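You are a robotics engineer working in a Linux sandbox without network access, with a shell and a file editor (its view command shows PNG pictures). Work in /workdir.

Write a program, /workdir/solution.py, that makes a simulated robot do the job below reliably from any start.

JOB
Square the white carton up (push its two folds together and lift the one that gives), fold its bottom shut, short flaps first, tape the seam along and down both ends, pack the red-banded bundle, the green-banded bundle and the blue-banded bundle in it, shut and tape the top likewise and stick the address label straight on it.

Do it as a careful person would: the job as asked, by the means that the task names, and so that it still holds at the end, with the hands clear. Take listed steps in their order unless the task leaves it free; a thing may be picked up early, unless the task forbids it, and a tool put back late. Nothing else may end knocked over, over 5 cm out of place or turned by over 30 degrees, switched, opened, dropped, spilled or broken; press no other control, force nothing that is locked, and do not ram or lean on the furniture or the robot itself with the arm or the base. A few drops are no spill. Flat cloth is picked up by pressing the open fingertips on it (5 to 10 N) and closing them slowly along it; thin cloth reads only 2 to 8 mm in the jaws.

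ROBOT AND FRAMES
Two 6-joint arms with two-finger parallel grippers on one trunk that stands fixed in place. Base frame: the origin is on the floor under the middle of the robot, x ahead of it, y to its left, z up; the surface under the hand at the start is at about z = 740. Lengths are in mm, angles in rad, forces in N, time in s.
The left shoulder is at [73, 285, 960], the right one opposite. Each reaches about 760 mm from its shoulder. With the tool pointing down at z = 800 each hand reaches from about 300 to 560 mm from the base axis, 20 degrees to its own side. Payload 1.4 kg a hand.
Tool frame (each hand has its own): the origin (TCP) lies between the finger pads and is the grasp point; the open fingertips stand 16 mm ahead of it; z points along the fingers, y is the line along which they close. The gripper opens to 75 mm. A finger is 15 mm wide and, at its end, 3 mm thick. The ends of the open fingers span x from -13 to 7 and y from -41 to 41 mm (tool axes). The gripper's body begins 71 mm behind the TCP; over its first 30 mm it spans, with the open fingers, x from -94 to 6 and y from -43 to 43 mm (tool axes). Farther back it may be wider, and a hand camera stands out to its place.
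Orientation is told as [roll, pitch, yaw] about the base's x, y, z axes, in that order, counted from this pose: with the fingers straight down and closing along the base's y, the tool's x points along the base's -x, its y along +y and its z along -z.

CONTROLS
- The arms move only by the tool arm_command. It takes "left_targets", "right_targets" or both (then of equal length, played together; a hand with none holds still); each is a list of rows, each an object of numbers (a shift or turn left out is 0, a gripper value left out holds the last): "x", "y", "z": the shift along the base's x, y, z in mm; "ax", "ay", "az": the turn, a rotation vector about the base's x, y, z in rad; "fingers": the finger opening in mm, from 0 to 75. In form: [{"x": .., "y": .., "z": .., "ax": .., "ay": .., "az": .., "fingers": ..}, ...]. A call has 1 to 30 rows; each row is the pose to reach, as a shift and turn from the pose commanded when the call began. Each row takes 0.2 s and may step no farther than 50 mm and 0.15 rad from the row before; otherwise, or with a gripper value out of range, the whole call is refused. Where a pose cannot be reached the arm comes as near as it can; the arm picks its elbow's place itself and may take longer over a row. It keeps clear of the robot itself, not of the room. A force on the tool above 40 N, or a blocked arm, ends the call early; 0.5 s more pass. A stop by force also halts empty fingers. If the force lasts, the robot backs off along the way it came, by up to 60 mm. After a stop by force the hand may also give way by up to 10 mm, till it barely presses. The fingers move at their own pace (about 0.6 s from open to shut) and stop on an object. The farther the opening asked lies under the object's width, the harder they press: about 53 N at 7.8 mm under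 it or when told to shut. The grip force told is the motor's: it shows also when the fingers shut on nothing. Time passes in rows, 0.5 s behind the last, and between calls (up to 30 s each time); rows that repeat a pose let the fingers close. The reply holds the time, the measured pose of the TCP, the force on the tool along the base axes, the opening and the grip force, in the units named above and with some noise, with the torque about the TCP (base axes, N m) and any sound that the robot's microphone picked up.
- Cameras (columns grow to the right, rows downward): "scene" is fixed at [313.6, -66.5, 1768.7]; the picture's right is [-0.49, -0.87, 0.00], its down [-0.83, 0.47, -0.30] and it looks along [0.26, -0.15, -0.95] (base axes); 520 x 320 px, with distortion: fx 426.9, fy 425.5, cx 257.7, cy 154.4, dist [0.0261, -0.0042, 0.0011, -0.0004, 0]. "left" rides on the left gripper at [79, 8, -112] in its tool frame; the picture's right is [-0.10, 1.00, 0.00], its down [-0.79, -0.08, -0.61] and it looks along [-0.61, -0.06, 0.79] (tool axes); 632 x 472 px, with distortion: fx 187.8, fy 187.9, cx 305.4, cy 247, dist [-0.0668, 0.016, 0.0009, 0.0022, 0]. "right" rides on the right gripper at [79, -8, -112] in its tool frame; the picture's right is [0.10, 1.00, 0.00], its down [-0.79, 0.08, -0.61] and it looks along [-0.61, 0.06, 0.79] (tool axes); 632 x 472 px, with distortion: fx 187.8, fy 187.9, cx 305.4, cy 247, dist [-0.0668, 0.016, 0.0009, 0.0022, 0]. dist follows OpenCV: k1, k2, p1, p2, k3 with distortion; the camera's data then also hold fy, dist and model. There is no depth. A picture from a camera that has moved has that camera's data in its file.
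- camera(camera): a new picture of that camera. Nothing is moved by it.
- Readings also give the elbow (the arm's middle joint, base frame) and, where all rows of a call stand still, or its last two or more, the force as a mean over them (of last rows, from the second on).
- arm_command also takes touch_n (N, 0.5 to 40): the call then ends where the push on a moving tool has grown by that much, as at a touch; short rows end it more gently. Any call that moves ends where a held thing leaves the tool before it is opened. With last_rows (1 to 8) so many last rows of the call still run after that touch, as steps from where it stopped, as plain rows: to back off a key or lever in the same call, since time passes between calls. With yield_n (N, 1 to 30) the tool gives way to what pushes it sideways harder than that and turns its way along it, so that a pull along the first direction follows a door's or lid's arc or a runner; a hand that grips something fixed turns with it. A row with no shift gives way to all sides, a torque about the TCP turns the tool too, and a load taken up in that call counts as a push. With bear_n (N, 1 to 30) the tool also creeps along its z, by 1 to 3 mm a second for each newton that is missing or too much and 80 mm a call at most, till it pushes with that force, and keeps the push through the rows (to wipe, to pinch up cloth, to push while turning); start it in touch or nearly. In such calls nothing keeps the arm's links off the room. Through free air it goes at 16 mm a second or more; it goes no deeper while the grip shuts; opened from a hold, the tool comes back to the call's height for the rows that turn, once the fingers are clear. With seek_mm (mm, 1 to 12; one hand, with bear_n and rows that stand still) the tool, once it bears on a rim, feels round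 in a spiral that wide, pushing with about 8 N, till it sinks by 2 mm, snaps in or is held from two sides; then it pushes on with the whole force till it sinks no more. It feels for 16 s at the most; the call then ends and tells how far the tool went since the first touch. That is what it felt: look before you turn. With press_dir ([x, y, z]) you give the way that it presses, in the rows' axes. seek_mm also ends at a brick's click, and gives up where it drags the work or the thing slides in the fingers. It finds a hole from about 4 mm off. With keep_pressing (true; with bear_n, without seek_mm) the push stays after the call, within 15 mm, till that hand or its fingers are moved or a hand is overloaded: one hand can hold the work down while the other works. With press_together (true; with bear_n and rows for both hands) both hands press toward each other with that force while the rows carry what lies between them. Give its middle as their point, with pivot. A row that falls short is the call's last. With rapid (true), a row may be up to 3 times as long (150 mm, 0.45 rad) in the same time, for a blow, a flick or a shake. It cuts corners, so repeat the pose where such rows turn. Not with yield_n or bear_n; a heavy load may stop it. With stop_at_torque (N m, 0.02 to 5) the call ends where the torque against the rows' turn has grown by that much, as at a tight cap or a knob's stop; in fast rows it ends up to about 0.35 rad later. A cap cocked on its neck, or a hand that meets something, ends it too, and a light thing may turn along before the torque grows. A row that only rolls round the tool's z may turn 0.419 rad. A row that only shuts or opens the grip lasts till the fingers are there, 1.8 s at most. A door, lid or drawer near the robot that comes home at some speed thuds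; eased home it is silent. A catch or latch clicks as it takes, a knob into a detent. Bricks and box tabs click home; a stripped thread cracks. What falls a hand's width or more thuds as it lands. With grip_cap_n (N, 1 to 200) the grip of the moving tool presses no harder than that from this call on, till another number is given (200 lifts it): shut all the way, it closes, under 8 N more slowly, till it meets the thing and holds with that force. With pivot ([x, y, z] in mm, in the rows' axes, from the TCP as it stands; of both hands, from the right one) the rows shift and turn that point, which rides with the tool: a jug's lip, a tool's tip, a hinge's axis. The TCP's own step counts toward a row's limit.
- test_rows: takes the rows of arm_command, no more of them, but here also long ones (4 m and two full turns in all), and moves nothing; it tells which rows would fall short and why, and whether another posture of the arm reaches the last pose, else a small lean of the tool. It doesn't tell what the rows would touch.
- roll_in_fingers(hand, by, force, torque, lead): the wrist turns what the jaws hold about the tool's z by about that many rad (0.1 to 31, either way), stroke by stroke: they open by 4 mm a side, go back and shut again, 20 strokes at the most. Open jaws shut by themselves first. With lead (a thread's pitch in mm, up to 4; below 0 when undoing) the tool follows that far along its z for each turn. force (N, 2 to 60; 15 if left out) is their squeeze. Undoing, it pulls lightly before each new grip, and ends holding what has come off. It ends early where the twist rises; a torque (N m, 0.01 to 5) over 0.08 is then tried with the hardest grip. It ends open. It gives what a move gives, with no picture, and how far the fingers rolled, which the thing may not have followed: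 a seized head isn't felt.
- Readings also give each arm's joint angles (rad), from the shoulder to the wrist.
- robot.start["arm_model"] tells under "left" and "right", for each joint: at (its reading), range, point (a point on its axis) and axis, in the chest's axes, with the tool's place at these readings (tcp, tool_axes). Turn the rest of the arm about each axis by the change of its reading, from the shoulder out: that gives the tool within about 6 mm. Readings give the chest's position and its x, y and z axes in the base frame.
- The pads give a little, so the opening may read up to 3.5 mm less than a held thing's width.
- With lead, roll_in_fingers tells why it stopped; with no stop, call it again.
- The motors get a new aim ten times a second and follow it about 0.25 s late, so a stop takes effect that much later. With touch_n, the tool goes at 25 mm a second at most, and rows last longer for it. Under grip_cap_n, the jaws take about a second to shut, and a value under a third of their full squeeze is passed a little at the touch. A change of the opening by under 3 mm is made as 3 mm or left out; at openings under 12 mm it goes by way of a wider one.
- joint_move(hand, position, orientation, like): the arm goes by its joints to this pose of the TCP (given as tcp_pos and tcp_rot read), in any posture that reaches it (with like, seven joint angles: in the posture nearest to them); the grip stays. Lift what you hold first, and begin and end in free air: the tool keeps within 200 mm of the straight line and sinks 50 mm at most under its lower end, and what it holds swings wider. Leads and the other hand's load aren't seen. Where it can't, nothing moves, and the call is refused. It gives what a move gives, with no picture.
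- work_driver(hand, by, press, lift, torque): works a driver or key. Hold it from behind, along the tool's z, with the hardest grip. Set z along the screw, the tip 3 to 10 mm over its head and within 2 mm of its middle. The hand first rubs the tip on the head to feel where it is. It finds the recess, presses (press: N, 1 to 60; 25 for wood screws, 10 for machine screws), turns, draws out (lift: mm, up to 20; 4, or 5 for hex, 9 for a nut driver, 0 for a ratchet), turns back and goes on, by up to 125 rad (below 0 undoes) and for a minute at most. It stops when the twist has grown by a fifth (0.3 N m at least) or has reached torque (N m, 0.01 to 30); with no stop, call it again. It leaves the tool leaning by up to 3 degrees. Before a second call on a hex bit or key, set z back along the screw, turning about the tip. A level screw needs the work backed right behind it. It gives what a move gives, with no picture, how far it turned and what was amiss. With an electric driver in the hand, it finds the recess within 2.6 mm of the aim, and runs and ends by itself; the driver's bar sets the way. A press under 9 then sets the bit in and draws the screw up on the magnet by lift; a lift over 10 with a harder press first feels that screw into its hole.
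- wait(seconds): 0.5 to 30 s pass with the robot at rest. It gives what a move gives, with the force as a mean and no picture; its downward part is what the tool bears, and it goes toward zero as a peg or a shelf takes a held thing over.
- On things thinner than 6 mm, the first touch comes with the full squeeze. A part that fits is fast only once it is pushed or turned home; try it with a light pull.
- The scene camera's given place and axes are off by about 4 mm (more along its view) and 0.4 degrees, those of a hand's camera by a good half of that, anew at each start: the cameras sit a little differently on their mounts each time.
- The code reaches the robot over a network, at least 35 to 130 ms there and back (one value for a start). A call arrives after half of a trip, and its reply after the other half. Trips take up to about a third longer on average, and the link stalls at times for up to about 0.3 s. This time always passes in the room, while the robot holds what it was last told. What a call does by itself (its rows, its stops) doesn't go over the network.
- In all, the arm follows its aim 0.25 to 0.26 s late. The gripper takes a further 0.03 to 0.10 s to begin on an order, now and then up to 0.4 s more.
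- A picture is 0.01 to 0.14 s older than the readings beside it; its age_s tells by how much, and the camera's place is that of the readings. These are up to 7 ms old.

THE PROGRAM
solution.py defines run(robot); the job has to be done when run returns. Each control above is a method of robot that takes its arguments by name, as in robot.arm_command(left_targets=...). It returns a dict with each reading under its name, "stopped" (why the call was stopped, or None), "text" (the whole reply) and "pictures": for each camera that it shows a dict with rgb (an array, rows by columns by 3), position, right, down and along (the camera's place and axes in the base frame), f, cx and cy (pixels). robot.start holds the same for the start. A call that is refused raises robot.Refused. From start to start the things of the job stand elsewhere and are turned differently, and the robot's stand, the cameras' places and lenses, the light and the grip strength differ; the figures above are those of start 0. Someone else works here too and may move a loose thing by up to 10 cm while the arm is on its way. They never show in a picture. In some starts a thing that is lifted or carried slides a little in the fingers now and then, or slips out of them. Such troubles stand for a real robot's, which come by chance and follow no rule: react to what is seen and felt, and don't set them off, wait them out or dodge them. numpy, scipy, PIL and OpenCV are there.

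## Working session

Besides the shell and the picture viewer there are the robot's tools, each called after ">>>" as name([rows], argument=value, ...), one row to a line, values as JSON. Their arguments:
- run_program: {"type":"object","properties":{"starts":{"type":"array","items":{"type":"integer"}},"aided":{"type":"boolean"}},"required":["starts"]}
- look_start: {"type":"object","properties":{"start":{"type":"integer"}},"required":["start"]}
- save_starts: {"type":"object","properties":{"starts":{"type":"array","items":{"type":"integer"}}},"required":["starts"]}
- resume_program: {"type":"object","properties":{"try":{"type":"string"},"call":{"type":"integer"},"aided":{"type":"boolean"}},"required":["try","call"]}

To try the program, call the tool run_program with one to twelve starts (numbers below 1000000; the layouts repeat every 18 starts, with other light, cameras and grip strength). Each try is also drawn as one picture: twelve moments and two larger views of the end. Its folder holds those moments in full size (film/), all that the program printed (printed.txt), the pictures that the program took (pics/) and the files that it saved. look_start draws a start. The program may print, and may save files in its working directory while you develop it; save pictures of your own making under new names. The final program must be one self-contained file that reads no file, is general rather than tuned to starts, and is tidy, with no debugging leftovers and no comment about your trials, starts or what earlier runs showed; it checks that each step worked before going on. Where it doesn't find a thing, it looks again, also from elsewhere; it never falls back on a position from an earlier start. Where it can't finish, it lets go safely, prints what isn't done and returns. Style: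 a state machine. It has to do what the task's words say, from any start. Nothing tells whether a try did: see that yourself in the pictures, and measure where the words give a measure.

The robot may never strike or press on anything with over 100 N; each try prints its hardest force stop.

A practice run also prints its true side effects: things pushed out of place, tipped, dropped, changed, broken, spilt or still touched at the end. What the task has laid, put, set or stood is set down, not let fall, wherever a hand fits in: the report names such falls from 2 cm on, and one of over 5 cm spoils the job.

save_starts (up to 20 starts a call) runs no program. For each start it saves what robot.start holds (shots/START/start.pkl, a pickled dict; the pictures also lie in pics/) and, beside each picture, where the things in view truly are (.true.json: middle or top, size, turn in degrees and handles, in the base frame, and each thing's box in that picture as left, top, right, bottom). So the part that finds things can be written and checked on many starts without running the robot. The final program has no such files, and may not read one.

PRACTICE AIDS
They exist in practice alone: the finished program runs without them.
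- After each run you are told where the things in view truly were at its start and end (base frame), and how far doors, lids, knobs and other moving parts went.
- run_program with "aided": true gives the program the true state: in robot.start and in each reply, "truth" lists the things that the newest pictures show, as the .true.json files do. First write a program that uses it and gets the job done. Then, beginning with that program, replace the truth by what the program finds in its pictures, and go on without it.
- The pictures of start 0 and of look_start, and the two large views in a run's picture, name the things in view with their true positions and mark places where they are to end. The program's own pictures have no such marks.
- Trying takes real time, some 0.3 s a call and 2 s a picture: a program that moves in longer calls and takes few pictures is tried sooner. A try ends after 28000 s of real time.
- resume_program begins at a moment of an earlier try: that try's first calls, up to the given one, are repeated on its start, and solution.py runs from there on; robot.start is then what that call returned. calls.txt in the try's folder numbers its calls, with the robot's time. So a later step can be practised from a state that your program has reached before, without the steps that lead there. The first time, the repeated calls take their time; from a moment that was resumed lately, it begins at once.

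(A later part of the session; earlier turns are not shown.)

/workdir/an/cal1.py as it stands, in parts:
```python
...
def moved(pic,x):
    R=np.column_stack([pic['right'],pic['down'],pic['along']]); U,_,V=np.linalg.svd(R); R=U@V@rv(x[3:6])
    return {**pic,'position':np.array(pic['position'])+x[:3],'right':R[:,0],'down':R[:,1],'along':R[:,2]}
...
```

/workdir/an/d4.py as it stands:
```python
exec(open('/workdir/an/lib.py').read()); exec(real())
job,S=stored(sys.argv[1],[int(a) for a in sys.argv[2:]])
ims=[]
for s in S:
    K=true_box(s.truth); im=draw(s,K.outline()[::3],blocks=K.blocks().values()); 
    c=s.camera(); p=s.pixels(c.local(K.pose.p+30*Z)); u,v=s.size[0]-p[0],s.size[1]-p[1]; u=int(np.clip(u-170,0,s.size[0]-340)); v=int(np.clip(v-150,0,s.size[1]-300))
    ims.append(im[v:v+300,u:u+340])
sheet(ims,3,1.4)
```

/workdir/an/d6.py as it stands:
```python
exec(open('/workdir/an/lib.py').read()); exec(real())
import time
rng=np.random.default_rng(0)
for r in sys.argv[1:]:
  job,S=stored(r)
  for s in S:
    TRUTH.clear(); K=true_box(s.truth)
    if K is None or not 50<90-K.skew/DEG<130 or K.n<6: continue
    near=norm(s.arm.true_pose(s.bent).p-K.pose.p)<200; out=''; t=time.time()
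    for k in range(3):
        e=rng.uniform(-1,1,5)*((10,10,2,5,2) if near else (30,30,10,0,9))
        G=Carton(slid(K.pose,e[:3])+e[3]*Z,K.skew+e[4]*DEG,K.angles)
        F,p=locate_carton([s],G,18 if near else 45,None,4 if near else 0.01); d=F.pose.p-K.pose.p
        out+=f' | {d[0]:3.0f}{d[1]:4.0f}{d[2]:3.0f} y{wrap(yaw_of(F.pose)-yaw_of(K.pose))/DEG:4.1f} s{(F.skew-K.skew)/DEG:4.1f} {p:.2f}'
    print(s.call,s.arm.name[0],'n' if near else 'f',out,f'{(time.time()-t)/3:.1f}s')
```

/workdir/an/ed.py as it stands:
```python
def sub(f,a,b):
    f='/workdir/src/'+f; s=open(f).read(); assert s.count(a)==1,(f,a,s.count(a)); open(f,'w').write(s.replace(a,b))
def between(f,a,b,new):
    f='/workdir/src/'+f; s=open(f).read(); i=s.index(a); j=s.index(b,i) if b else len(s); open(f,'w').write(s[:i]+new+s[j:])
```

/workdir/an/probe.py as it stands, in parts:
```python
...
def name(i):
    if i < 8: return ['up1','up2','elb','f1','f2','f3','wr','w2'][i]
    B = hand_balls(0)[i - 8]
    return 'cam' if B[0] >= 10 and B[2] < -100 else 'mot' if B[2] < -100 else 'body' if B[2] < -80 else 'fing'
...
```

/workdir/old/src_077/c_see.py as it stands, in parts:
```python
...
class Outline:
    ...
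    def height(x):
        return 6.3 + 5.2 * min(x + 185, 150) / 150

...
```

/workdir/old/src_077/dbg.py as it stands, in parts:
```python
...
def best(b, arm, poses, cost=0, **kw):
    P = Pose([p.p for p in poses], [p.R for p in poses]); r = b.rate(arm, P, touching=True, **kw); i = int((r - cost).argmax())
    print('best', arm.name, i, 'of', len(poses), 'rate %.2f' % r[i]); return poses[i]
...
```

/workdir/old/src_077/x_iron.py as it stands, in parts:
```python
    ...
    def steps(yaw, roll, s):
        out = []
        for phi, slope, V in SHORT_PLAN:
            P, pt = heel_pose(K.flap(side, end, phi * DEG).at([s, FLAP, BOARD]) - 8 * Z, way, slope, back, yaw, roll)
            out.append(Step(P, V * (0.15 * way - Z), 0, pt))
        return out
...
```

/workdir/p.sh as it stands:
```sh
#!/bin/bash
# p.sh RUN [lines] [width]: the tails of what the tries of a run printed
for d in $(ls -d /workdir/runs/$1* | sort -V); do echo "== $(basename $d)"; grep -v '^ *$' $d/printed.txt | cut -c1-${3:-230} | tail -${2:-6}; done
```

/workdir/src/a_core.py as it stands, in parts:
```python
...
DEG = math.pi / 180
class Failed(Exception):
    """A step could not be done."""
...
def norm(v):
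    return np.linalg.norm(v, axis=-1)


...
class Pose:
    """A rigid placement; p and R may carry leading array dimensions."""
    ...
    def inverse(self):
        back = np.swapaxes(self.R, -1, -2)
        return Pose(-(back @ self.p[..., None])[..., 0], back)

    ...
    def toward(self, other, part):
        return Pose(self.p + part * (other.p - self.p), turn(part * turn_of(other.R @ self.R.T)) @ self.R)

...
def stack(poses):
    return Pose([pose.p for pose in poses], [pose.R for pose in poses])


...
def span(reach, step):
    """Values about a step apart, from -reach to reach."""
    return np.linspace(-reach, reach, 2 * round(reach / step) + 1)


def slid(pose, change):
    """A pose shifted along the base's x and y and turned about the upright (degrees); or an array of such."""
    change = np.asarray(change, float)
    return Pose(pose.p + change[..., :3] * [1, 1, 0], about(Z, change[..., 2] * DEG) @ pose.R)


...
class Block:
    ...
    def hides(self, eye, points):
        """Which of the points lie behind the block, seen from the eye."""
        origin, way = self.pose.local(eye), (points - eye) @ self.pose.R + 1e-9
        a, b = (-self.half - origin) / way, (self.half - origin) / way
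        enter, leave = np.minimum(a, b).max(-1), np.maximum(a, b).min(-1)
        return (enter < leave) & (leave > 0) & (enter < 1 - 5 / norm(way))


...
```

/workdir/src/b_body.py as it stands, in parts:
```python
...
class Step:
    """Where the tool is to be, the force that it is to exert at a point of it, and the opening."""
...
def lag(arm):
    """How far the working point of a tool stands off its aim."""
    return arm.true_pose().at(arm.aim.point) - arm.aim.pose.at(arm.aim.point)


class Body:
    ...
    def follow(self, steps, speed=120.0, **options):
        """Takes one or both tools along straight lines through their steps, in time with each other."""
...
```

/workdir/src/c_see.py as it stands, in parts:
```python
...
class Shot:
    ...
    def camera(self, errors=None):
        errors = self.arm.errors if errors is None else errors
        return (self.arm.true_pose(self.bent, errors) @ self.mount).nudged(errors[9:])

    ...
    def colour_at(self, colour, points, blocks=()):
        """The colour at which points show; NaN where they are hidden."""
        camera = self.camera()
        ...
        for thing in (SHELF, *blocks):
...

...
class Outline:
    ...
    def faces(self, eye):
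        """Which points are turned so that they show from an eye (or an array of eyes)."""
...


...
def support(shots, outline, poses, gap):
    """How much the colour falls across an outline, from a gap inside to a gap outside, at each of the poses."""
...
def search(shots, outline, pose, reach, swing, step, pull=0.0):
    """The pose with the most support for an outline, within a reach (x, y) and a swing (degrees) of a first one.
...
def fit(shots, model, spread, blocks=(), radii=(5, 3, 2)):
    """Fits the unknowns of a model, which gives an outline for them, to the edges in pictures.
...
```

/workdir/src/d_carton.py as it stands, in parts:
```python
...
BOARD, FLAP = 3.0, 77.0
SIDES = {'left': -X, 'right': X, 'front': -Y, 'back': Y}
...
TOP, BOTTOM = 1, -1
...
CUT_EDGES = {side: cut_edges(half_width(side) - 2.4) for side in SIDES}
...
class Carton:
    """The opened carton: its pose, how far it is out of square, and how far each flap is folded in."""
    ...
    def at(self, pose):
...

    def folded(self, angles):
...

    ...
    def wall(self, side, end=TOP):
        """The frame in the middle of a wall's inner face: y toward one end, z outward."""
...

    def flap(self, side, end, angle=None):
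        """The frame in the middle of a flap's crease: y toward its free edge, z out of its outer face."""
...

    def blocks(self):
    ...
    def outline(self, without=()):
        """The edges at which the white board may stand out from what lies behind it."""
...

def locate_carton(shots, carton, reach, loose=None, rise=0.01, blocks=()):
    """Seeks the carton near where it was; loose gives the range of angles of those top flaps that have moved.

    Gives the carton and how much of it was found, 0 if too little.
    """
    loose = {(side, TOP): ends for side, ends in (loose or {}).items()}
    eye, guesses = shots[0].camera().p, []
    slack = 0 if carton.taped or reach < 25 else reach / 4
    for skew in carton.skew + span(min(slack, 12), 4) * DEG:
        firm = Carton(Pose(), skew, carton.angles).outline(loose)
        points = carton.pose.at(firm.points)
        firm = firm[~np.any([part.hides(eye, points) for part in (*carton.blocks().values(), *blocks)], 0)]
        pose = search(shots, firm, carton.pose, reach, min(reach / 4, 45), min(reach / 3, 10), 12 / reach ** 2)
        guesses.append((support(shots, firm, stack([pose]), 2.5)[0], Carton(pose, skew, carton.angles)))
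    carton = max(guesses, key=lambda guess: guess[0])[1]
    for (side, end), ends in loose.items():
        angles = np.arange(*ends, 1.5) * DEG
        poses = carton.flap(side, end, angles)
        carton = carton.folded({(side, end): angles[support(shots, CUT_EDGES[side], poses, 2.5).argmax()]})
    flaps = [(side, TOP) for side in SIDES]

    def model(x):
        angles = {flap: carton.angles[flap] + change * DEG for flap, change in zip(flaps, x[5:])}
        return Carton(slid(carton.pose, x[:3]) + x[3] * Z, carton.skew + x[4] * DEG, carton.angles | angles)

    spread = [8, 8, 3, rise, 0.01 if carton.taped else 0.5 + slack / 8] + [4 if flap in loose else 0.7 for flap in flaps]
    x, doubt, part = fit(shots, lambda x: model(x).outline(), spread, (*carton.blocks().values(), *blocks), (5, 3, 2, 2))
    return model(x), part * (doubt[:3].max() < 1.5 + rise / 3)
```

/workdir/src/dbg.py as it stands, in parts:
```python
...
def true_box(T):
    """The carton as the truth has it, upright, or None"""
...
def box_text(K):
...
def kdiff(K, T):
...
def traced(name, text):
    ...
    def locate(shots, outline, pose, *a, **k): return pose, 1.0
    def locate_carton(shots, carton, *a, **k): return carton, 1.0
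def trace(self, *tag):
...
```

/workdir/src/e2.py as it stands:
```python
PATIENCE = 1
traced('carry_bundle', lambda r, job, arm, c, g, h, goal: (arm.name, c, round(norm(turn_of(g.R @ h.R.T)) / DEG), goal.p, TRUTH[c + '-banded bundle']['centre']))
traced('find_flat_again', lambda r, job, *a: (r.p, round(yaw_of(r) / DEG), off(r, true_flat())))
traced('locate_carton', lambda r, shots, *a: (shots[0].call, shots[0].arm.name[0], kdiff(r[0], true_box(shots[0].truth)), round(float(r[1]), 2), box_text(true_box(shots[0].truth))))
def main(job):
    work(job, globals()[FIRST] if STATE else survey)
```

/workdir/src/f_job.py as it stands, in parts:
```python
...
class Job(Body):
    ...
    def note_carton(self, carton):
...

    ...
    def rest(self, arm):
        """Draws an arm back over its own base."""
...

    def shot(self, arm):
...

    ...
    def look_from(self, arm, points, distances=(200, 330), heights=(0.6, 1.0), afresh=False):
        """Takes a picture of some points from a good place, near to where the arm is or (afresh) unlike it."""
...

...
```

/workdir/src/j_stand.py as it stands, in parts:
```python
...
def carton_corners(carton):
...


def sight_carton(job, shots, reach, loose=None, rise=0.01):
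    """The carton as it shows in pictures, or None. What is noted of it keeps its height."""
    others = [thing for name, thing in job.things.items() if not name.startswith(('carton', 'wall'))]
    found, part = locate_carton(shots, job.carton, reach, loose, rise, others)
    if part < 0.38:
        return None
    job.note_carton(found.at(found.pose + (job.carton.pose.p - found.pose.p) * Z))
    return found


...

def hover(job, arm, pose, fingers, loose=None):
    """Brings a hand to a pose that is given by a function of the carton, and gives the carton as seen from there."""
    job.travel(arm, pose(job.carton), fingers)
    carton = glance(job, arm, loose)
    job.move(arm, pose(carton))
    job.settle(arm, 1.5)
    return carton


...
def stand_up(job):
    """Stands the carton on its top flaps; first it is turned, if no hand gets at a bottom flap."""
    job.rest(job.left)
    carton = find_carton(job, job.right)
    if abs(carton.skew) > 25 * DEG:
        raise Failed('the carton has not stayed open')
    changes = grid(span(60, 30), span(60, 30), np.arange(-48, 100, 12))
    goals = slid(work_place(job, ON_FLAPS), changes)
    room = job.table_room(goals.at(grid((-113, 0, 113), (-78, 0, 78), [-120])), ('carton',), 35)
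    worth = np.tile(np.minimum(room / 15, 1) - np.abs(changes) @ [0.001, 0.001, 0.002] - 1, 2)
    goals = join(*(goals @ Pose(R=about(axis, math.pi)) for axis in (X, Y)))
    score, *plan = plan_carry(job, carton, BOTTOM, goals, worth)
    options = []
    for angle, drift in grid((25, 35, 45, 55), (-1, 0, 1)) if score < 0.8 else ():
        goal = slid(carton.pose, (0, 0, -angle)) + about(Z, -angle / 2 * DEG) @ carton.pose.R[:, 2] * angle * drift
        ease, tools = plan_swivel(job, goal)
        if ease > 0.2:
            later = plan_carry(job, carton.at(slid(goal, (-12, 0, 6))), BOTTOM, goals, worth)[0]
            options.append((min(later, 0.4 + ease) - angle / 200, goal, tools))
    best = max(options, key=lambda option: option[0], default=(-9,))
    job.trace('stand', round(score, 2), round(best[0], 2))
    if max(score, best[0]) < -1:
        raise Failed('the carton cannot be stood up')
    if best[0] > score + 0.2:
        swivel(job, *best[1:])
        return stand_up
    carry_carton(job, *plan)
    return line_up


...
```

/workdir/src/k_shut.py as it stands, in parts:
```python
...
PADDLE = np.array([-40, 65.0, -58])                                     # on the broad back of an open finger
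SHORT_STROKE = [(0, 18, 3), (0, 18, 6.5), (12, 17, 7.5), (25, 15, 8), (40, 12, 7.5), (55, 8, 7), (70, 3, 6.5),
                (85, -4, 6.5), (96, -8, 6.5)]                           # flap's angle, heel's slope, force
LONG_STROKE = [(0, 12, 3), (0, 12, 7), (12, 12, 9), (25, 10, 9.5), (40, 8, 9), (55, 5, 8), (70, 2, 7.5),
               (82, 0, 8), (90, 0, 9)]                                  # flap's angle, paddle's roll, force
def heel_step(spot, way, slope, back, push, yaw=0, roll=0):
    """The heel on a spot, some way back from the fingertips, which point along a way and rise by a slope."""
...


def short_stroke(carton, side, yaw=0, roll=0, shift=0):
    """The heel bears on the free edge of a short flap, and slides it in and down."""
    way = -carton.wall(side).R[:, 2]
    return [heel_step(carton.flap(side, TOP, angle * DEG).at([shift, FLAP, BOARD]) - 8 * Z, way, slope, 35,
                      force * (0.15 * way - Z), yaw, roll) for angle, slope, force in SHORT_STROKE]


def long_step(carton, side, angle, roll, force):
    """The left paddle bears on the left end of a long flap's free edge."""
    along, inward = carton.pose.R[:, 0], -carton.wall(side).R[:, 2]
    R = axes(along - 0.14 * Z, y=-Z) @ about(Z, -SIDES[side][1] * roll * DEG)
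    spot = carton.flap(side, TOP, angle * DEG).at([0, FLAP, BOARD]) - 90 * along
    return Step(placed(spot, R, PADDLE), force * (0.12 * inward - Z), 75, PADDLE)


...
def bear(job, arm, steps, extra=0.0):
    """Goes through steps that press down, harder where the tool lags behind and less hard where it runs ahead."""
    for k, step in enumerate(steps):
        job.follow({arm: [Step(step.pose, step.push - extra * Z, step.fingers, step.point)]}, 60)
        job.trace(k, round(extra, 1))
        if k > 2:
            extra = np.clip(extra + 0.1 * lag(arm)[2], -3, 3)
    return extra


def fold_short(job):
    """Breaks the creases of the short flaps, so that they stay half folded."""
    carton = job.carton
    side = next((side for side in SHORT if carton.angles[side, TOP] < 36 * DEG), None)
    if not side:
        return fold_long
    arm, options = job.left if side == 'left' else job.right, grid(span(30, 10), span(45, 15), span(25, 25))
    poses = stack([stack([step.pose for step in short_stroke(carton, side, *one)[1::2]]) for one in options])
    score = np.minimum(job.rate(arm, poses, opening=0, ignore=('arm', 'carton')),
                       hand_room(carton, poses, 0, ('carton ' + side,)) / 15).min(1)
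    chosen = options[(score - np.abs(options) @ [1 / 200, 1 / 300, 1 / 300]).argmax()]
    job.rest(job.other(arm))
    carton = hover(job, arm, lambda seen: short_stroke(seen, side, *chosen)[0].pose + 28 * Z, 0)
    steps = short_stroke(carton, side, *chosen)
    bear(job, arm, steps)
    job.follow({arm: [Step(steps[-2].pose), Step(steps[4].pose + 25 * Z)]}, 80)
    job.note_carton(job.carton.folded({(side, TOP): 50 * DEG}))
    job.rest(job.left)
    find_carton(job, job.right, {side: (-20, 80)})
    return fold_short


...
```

```bash
cd /workdir; ./p.sh 087 100 140
```

```text
== 087_start6
[204] -> line_up t=368 real=98
SHORT 205 right row 16 (row 16: the arm would meet the other arm; short by 8.0 mm and 0.157 rad)
   locate_carton (210, 'r', '(-0 -2 1 y-0.0 s-1 2 1 0 3)', 0.54, '[ 408. -215.  866.] yaw -91  th 102 L-1 R-0 F1 B0')
[210] -> fold_short t=0 real=120
   locate_carton (213, 'l', '(1 1 0 y0.3 s-0 2 3 0 2)', 0.59, '[ 408. -215.  866.] yaw -91  th 102 L-1 R-0 F1 B0')
   [216] 0 0.0 | [ 408. -215.  866.] yaw -91  th 102 L-0 R-0 F1 B0 | l0,1,-4 r2,-2,-2
   [217] 1 0.0 | [ 408. -215.  866.] yaw -91  th 102 L0 R-0 F1 B0 | l0,1,-3 r2,-2,-2
   [218] 2 0.0 | [ 408. -215.  866.] yaw -91  th 102 L8 R-0 F1 B0 | l-4,1,-2 r2,-2,-2
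   [219] 3 0.0 | [ 408. -215.  866.] yaw -91  th 102 L21 R-0 F-2 B0 | l-4,1,-1 r2,-2,-2
   [220] 4 -0.1 | [ 408. -215.  866.] yaw -91  th 102 L37 R-0 F-6 B0 | l-3,1,-0 r2,-2,-2
   [221] 5 -0.1 | [ 407. -218.  866.] yaw -91  th 100 L48 R-0 F-7 B0 | l-3,4,5 r2,-2,-2
   [222] 6 0.4 | [ 394. -215.  866.] yaw -96  th 93 L71 R-0 F-2 B0 | l-1,2,-3 r2,-2,-2
   [223] 7 0.1 | [ 395. -216.  866.] yaw -96  th 93 L78 R-0 F-2 B0 | l-3,4,8 r2,-2,-2
   [224] 8 1.0 | [ 397. -216.  866.] yaw -96  th 93 L82 R-0 F-2 B0 | l-3,6,19 r2,-2,-2
   locate_carton (230, 'r', '(-2 -1 1 y-0.0 s-1 3 1 1 4)', 0.51, '[ 394. -220.  866.] yaw -97  th 93 L42 R-0 F-2 B0')
[230] -> fold_short t=0 real=161
   locate_carton (233, 'r', '(3 -3 3 y-0.1 s-0 2 1 1 3)', 0.67, '[ 394. -220.  866.] yaw -97  th 93 L42 R-0 F-2 B0')
   [238] 0 0.0 | [ 394. -220.  866.] yaw -97  th 93 L42 R-0 F-2 B0 | l1,1,1 r2,-1,-5
   [239] 1 0.0 | [ 394. -220.  866.] yaw -97  th 93 L42 R0 F-2 B0 | l1,1,1 r1,-1,-4
   [240] 2 0.0 | [ 394. -220.  866.] yaw -96  th 93 L42 R11 F-2 B0 | l1,1,1 r3,-1,-5
   [241] 3 0.0 | [ 394. -220.  866.] yaw -97  th 94 L42 R25 F-2 B0 | l0,1,1 r1,-2,-5
   [242] 4 -0.5 | [ 394. -220.  866.] yaw -97  th 94 L42 R41 F-2 B0 | l1,1,1 r2,-2,-6
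   [243] 5 -1.1 | [ 394. -220.  866.] yaw -97  th 94 L42 R56 F-2 B-1 | l1,1,1 r3,-3,-6
   [244] 6 -1.7 | [ 397. -216.  866.] yaw -96  th 93 L42 R67 F-1 B-2 | l1,1,1 r1,-1,-1
   [245] 7 -1.8 | [ 398. -215.  866.] yaw -97  th 93 L42 R81 F-1 B-2 | l1,1,1 r1,-1,2
   [246] 8 -1.6 | [ 402. -215.  866.] yaw -97  th 93 L42 R84 F-1 B-2 b4 | l0,1,1 r1,3,14
   locate_carton (252, 'r', '(4 9 1 y0.3 s-8 3 -60 3 2)', 0.38, '[ 400. -211.  866.] yaw -96  th 93 L42 R44 F-1 B-2')
[252] -> fold_short t=0 real=204
   locate_carton (255, 'r', '(3 7 4 y-0.1 s-7 4 -60 1 1)', 0.5, '[ 400. -211.  866.] yaw -96  th 93 L42 R44 F-1 B-2')
   [258] 0 0.0 | [ 400. -211.  866.] yaw -96  th 93 L42 R44 F-1 B-2 | l0,1,1 r3,-1,-8
   [259] 1 0.0 | [ 400. -211.  866.] yaw -96  th 93 L42 R44 F-1 B-2 | l0,1,1 r5,-4,-21
   [260] 2 0.0 | [ 400. -211.  866.] yaw -96  th 93 L42 R44 F-1 B-2 | l0,1,1 r8,-5,-26
   [261] 3 0.0 | [ 400. -205.  866.] yaw -96  th 95 L42 R48 F-1 B-2 | l0,1,1 r8,-6,-27
   [262] 4 -2.7 | [ 405. -194.  866.] yaw -96  th 95 L42 R48 F-1 B-2 | l0,1,1 r5,-4,-16
   [263] 5 -3.0 | [ 410. -187.  866.] yaw -95  th 94 L42 R56 F-1 B-2 | l0,1,1 r5,-3,-8
   [264] 6 -3.0 | [ 415. -183.  866.] yaw -95  th 93 L42 R67 F-1 B-2 | l0,1,1 r3,-1,-2
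   [265] 7 -3.0 | [ 417. -181.  866.] yaw -95  th 93 L42 R82 F-1 B-2 | l0,1,1 r1,-0,1
   [266] 8 -2.9 | [ 418. -181.  866.] yaw -95  th 93 L42 R92 F-1 B-2 | l0,1,1 r0,-0,5
   locate_carton (272, 'r', '(-1 -1 1 y-0.4 s1 2 -0 2 0)', 0.53, '[ 418. -179.  866.] yaw -95  th 93 L42 R48 F-1 B-1')
[272] -> fold_short t=0 real=239
[272] -> fold_long t=0 real=239
   locate_carton (274, 'r', '(3 -2 -2 y-0.2 s0 -1 -0 0 -0)', 0.64, '[ 418. -179.  866.] yaw -95  th 93 L42 R48 F-1 B-1')
   [277] 0 0.0 | [ 417. -181.  866.] yaw -95  th 93 L42 R51 F-1 B-2 | l0,1,1 r1,2,2
   [278] 1 0.0 | [ 421. -181.  866.] yaw -95  th 93 L41 R53 F-1 B-2 b4 | l0,1,1 r-1,6,17
   [279] 2 0.0 | [ 427. -182.  866.] yaw -95  th 93 L39 R57 F-1 B-2 b8 | l0,1,1 r-5,11,32
   [280] 3 0.0 | [ 438. -183.  865.] yaw -94  th 93 L37 R61 F-1 B-2 b15 | l0,1,1 r-8,23,46
fold_long: the short flaps do not go down
[280] -> fold_long t=511 real=256
   locate_carton (282, 'r', '(2 -3 -0 y0.0 s-0 2 -0 1 0)', 0.62, '[ 421. -179.  866.] yaw -93  th 93 L37 R48 F-1 B-2')
   [285] 0 0.0 | [ 422. -178.  866.] yaw -93  th 93 L38 R48 F-1 B-2 | l0,1,1 r1,2,5
   [286] 1 0.0 | [ 426. -178.  866.] yaw -93  th 93 L35 R53 F-1 B-2 b4 | l0,1,1 r-2,6,19
   [287] 2 0.0 | [ 432. -179.  866.] yaw -93  th 93 L33 R57 F-1 B-2 b8 | l0,1,1 r-7,12,34
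   [288] 3 0.0 | [ 441. -180.  865.] yaw -93  th 93 L32 R60 F-1 B-2 b14 | l0,1,1 r-7,21,46
fold_long: the short flaps do not go down
end 288
```

```bash
cd /workdir; python3 an/d4.py 087_start6 228 230 250 252 255 274
```

```text
(no output)
```

View /workdir/v/a.png

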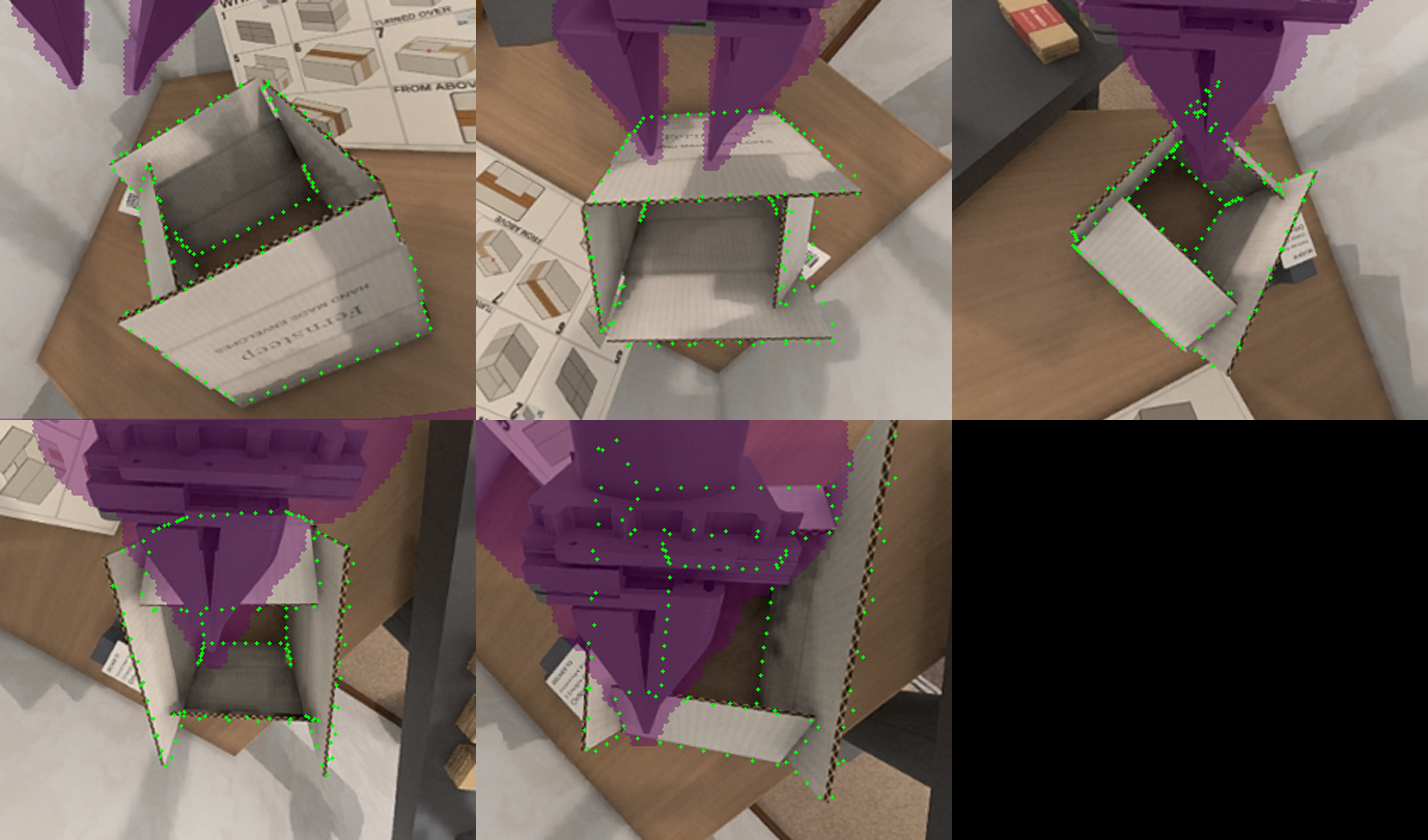

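```bash
cd /workdir; cat > /tmp/ed1.py <<'EOF'
exec(open('/workdir/an/ed.py').read())
between('d_carton.py','def locate_carton(',None,'''def flap_angle(shot, carton, side, angles):
    """The one of some angles at which the edges of a top flap show best."""
    walls, edges = [part for name, part in carton.blocks().items() if f'{side} flap {TOP}' not in name], CUT_EDGES[side]
    flaps = carton.flap(side, TOP, angles)
    inner, outer = (shot.colour_at(whiteness, flaps.at(edges.points + gap * edges.out), walls) for gap in (-2.5, 2.5))
    shown = edges.faces(flaps.inverse().at(shot.camera().p))
    return angles[np.nansum(np.clip(inner - outer, -0.4, 0.7) * shown, -1).argmax()]


def locate_carton(shot, carton, reach, loose=None, rise=0.01, blocks=()):
    """Seeks the carton near where it was; loose gives the range of angles of those top flaps that have moved.

    Gives the carton and how much of it was found, 0 if too little.
    """
    loose, guesses = loose or {}, []
    slack = 0 if carton.taped or reach < 25 else 12
    for skew in carton.skew + span(slack, 4) * DEG:
        firm = Carton(Pose(), skew, carton.angles).outline([(side, TOP) for side in loose])
        points, eye = carton.pose.at(firm.points), shot.camera().p
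        firm = firm[~np.any([part.hides(eye, points) for part in (*carton.blocks().values(), *blocks)], 0)]
        pose = search([shot], firm, carton.pose, reach, reach / 4, min(reach / 3, 10), 12 / reach ** 2)
        guesses.append((support([shot], firm, stack([pose]), 2.5)[0], Carton(pose, skew, carton.angles)))
    carton = max(guesses, key=lambda guess: guess[0])[1]
    for side, ends in loose.items():
        carton = carton.folded({(side, TOP): flap_angle(shot, carton, side, np.arange(*ends, 1.5) * DEG)})

    def model(x):
        angles = {(side, TOP): carton.angles[side, TOP] + change * DEG for side, change in zip(SIDES, x[5:])}
        return Carton(slid(carton.pose, x[:3]) + x[3] * Z, carton.skew + x[4] * DEG, carton.angles | angles)

    spread = [8, 8, 3, rise, 0.01 if carton.taped else 0.5 + slack / 8] + [4 if side in loose else 0.7 for side in SIDES]
    x, doubt, part = fit([shot], lambda x: model(x).outline(), spread, (*carton.blocks().values(), *blocks), (5, 3, 2, 2))
    return model(x), part * (doubt[:3].max() < 1.5 + rise / 3)
''')
between('j_stand.py','def sight_carton(','def hover','''def sight_carton(job, shot, reach, loose=None, rise=0.01):
    """The carton as it shows in a picture, or None. What is noted of it keeps its height."""
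    others = [thing for name, thing in job.things.items() if not name.startswith(('carton', 'wall'))]
    found, part = locate_carton(shot, job.carton, reach, loose, rise, others)
    if part < 0.38:
        return None
    job.note_carton(found.at(found.pose + (job.carton.pose.p - found.pose.p) * Z))
    return found


def find_carton(job, loose=None):
    """Looks for the carton from one place above it after another, till two pictures agree."""
    seen, reach = [], 45
    for number in range(6):
        corners = carton_corners(job.carton)
        corners = corners[corners[:, 2] > corners[:, 2].max() - 85]
        found = sight_carton(job, job.look_from(job.right, corners, (210, 340), (0.65, 1), number > 0), reach, loose)
        for other in seen if found else ():
            if norm(carton_corners(found) - carton_corners(other)).max() < 14:
                angles = {flap: (angle + other.angles[flap]) / 2 for flap, angle in found.angles.items()}
                job.note_carton(Carton(found.pose.toward(other.pose, 0.5), (found.skew + other.skew) / 2, angles))
                return job.carton
        seen, reach = (seen + [found], 45) if found else (seen, 130)
    raise Failed('the carton is not to be seen')


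def glance(job, arm, loose=None):
    """The carton as an arm sees it from where it stands, so that the arm's errors there drop out."""
    return sight_carton(job, job.shot(arm), 18, loose, 4) or job.carton


''')
sub('j_stand.py',"    carton = find_carton(job, job.right)\n    if abs","    carton = find_carton(job)\n    if abs")
sub('j_stand.py',"    carton = find_carton(job, job.right)\n    work","    job.rest(job.left)\n    carton = find_carton(job)\n    work")
between('k_shut.py','SHORT_STROKE =','LONG_STROKE =','''SHORT_STROKE = [(0, 18, 35, 3), (0, 18, 35, 6.5), (12, 17, 35, 7.5), (25, 15, 35, 8), (40, 12, 35, 7.5),
                (55, 8, 35, 7), (70, 2, 30, 6.5), (85, -6, 25, 6.5), (96, -14, 20, 7), (104, -21, 18, 7),
                (104, -21, 18, 7)]      # the flap's angle, the heel's slope and overlap, the force
''')
between('k_shut.py','def short_stroke','def long_step','''def short_stroke(carton, side, yaw=0, roll=0, shift=0):
    """The heel bears on the free edge of a short flap, and slides it in and down from where it stands."""
    way, now = -carton.wall(side).R[:, 2], carton.angles[side, TOP] / DEG
    stages = [stage for stage in SHORT_STROKE[2:] if stage[0] > now + 8]
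    stages = [(now, stages[0][1], 35, force) for force in (3, 6.5)] + stages
    return [heel_step(carton.flap(side, TOP, angle * DEG).at([shift, FLAP, BOARD]) - 8 * Z * (angle < 90), way, slope,
                      back, force * (0.15 * way * (angle < 80) - Z), yaw, roll) for angle, slope, back, force in stages]


''')
sub('k_shut.py',"[(0, 18, 35, 3), (0, 18, 35, 6.5), (12, 17, 35, 7.5), (25, 15, 35, 8), (40, 12, 35, 7.5),\n                (55, 8, 35, 7), (70, 2, 30, 6.5), (85, -6, 25, 6.5), (96, -14, 20, 7), (104, -21, 18, 7),\n                (104, -21, 18, 7)]      #","[(12, 17, 35, 7.5), (25, 15, 35, 8), (40, 12, 35, 7.5), (55, 8, 35, 7), (70, 2, 30, 6.5),\n                (85, -6, 25, 6.5), (96, -14, 20, 7), (104, -21, 18, 7),\n                (104, -21, 18, 7)]                                      #")
sub('k_shut.py',"SHORT_STROKE[2:]","SHORT_STROKE")
sub('k_shut.py',"np.clip(extra + 0.1 * lag(arm)[2], -3, 3)","np.clip(extra + 0.12 * lag(arm)[2], -2, 4)")
sub('k_shut.py',"< 36 * DEG), None)\n    if not side:\n        return fold_long","< 49 * DEG), None)\n    if not side:\n        return fold_long")
sub('k_shut.py',"    job.follow({arm: [Step(steps[-2].pose), Step(steps[4].pose + 25 * Z)]}, 80)\n    job.note_carton(job.carton.folded({(side, TOP): 50 * DEG}))\n","    job.follow({arm: [Step(steps[-4].pose), Step(steps[-5].pose + 55 * Z)]}, 80)\n    job.note_carton(job.carton.folded({(side, TOP): 55 * DEG}))\n")
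sub('k_shut.py',"""    find_carton(job, job.right, {side: (-20, 80)})
    return fold_short
""","""    find_carton(job, {side: (-6, 80)})
    return fold_short if side == 'left' else line_up
""")
sub('e2.py',"traced('locate_carton', lambda r, shots, *a: (shots[0].call, shots[0].arm.name[0], kdiff(r[0], true_box(shots[0].truth)), round(float(r[1]), 2), box_text(true_box(shots[0].truth))))","traced('locate_carton', lambda r, s, *a: f'{s.call}{s.arm.name[0]} {kdiff(r[0], true_box(s.truth))} {r[1]:.2f}')")
sub('dbg.py',"    def locate_carton(shots, carton, *a, **k)","    def locate_carton(shot, carton, *a, **k)")
EOF
python3 /tmp/ed1.py; sed -i 's/locate_carton(\[s\],G,18 if near else 45,None,/locate_carton(s,G.folded({(k,1):55*DEG for k in lo}),18 if near else 45,lo,/; s/    for k in range(3):/    lo={k:(-6,80) for k in SHORT if K.angles[k,1]>0.3}\n    for k in range(3):/; s/{p:.2f}/{p:.2f} {(F.angles["left",1]-K.angles["left",1])\/DEG:.0f} {(F.angles["right",1]-K.angles["right",1])\/DEG:.0f}/' an/d6.py; python3 an/d6.py 087_start6
```

```text
208 r f  |  -4 -10 -0 y-0.3 s-8.1 0.60 -0 0 |  -5 -11 -0 y-0.4 s-7.8 0.59 -0 0 |  -5 -13 -0 y-0.3 s-10.1 0.58 1 1 0.7s
210 r f  |  -1  -2 -0 y-0.1 s-0.8 0.79 0 1 |  -1  -2 -0 y-0.1 s-0.8 0.79 0 1 |  -1  -2 -0 y-0.1 s-0.8 0.81 0 1 0.7s
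213 l f  |   1   1 -0 y 0.1 s-0.5 0.61 -0 2 |   1   1 -0 y 0.1 s-0.9 0.64 -0 2 |   1   1 -0 y 0.1 s-0.8 0.64 -0 2 0.7s
228 r f  |  -1  18 -0 y 0.3 s13.5 0.51 11 -1 |  -2   0 -0 y 0.3 s-0.4 0.67 -1 1 |  -2   0 -0 y 0.4 s-0.7 0.63 -1 1 0.7s
230 r f  |  -2  -5 -0 y-0.5 s 0.3 0.66 -1 3 |  -3 -16 -0 y-0.4 s-11.3 0.54 -21 1 |  -1  -4 -0 y-0.3 s-0.6 0.78 0 2 0.6s
233 r n  |   2  -2 -1 y-0.0 s-0.3 0.56 1 -0 |   2  -1 -1 y-0.1 s-0.4 0.54 1 -0 |   3  -2 -3 y-0.0 s 0.1 0.54 -14 -0 0.2s
249 r f  |   1  -2 -0 y-0.2 s-0.1 0.62 -4 -1 |  -2  -8  0 y-0.1 s 6.0 0.38 -46 22 |  -1  -1 -0 y-0.0 s 0.0 0.53 -22 -2 0.6s
252 r f  |  12  19 -0 y 9.0 s14.3 0.16 7 -43 |   0  -0 -0 y 0.0 s-0.1 0.65 0 -2 |   0  -1 -0 y-0.1 s 0.2 0.70 0 -1 0.5s
255 r n  |   3  -1 -3 y-0.2 s-0.1 0.59 -0 -3 |   3   0 -2 y-0.2 s-0.8 0.58 1 -5 |   3  -1 -4 y-0.2 s-0.1 0.54 -1 -2 0.3s
269 r f  |   2   1 -0 y 0.1 s-0.3 0.67 -9 -3 |   1  -0 -0 y 0.3 s-0.8 0.64 -0 -1 |   2   1 -0 y 0.3 s-0.7 0.65 -9 -3 0.6s
272 r f  |  -0  -1 -0 y-0.1 s 0.3 0.71 1 -4 |  -1  -1 -0 y-0.1 s 0.4 0.72 1 -4 |   0   8 -0 y-0.1 s 7.5 0.45 3 -40 0.6s
274 r n  |   2  -2 -3 y-0.5 s 0.0 0.81 -0 -49 |   3  -2 -3 y-0.2 s 0.2 0.62 -1 -54 |   2  -5 -1 y 0.6 s 0.5 0.58 -1 -48 0.3s
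282 r n  |   3  -2 -2 y-0.1 s 0.3 0.66 -1 -45 |   3  -2 -2 y-0.1 s 0.2 0.59 -1 -51 |   3  -2 -2 y-0.1 s 0.3 0.57 -1 -49 0.3s
```

```bash
cd /workdir && ls && wc -l src/*.py && cat mk.sh go.sh p.sh && cat src/e2.py
```

```text
__pycache__
an
crop.py
dev
dry.py
film.py
go.sh
kin0.py
lg.py
mk.py
mk.sh
old
p.sh
p2.sh
p3.sh
pics
pr.sh
runs
shots
show.py
solution.py
src
start0
v
   322 src/a_core.py
   306 src/b_body.py
   273 src/c_see.py
   141 src/d_carton.py
   130 src/dbg.py
    16 src/e1.py
     6 src/e2.py
    19 src/e3.py
    74 src/e_things.py
    91 src/f_job.py
   114 src/g_survey.py
   146 src/h_bundles.py
   118 src/i_open.py
   183 src/j_stand.py
   109 src/k_shut.py
    53 src/l_tape.py
    80 src/m_flip.py
    16 src/n_pack.py
    28 src/w_run.py
  2225 total
#!/bin/bash
python3 /workdir/mk.py "$@"
#!/bin/bash
# go.sh eN.py RUN CALL : build and dry-run
cd /workdir; ./mk.sh $1 $2 $3 && timeout 550 python3 dry.py $2 $3 2>&1 | cut -c1-180 | grep -v '^ *$' | tail -${4:-12}
#!/bin/bash
# p.sh RUN [lines] [width]: the tails of what the tries of a run printed
for d in $(ls -d /workdir/runs/$1* | sort -V); do echo "== $(basename $d)"; grep -v '^ *$' $d/printed.txt | cut -c1-${3:-230} | tail -${2:-6}; done
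PATIENCE = 1
traced('carry_bundle', lambda r, job, arm, c, g, h, goal: (arm.name, c, round(norm(turn_of(g.R @ h.R.T)) / DEG), goal.p, TRUTH[c + '-banded bundle']['centre']))
traced('find_flat_again', lambda r, job, *a: (r.p, round(yaw_of(r) / DEG), off(r, true_flat())))
traced('locate_carton', lambda r, s, *a: f'{s.call}{s.arm.name[0]} {kdiff(r[0], true_box(s.truth))} {r[1]:.2f}')
def main(job):
    work(job, globals()[FIRST] if STATE else survey)
```

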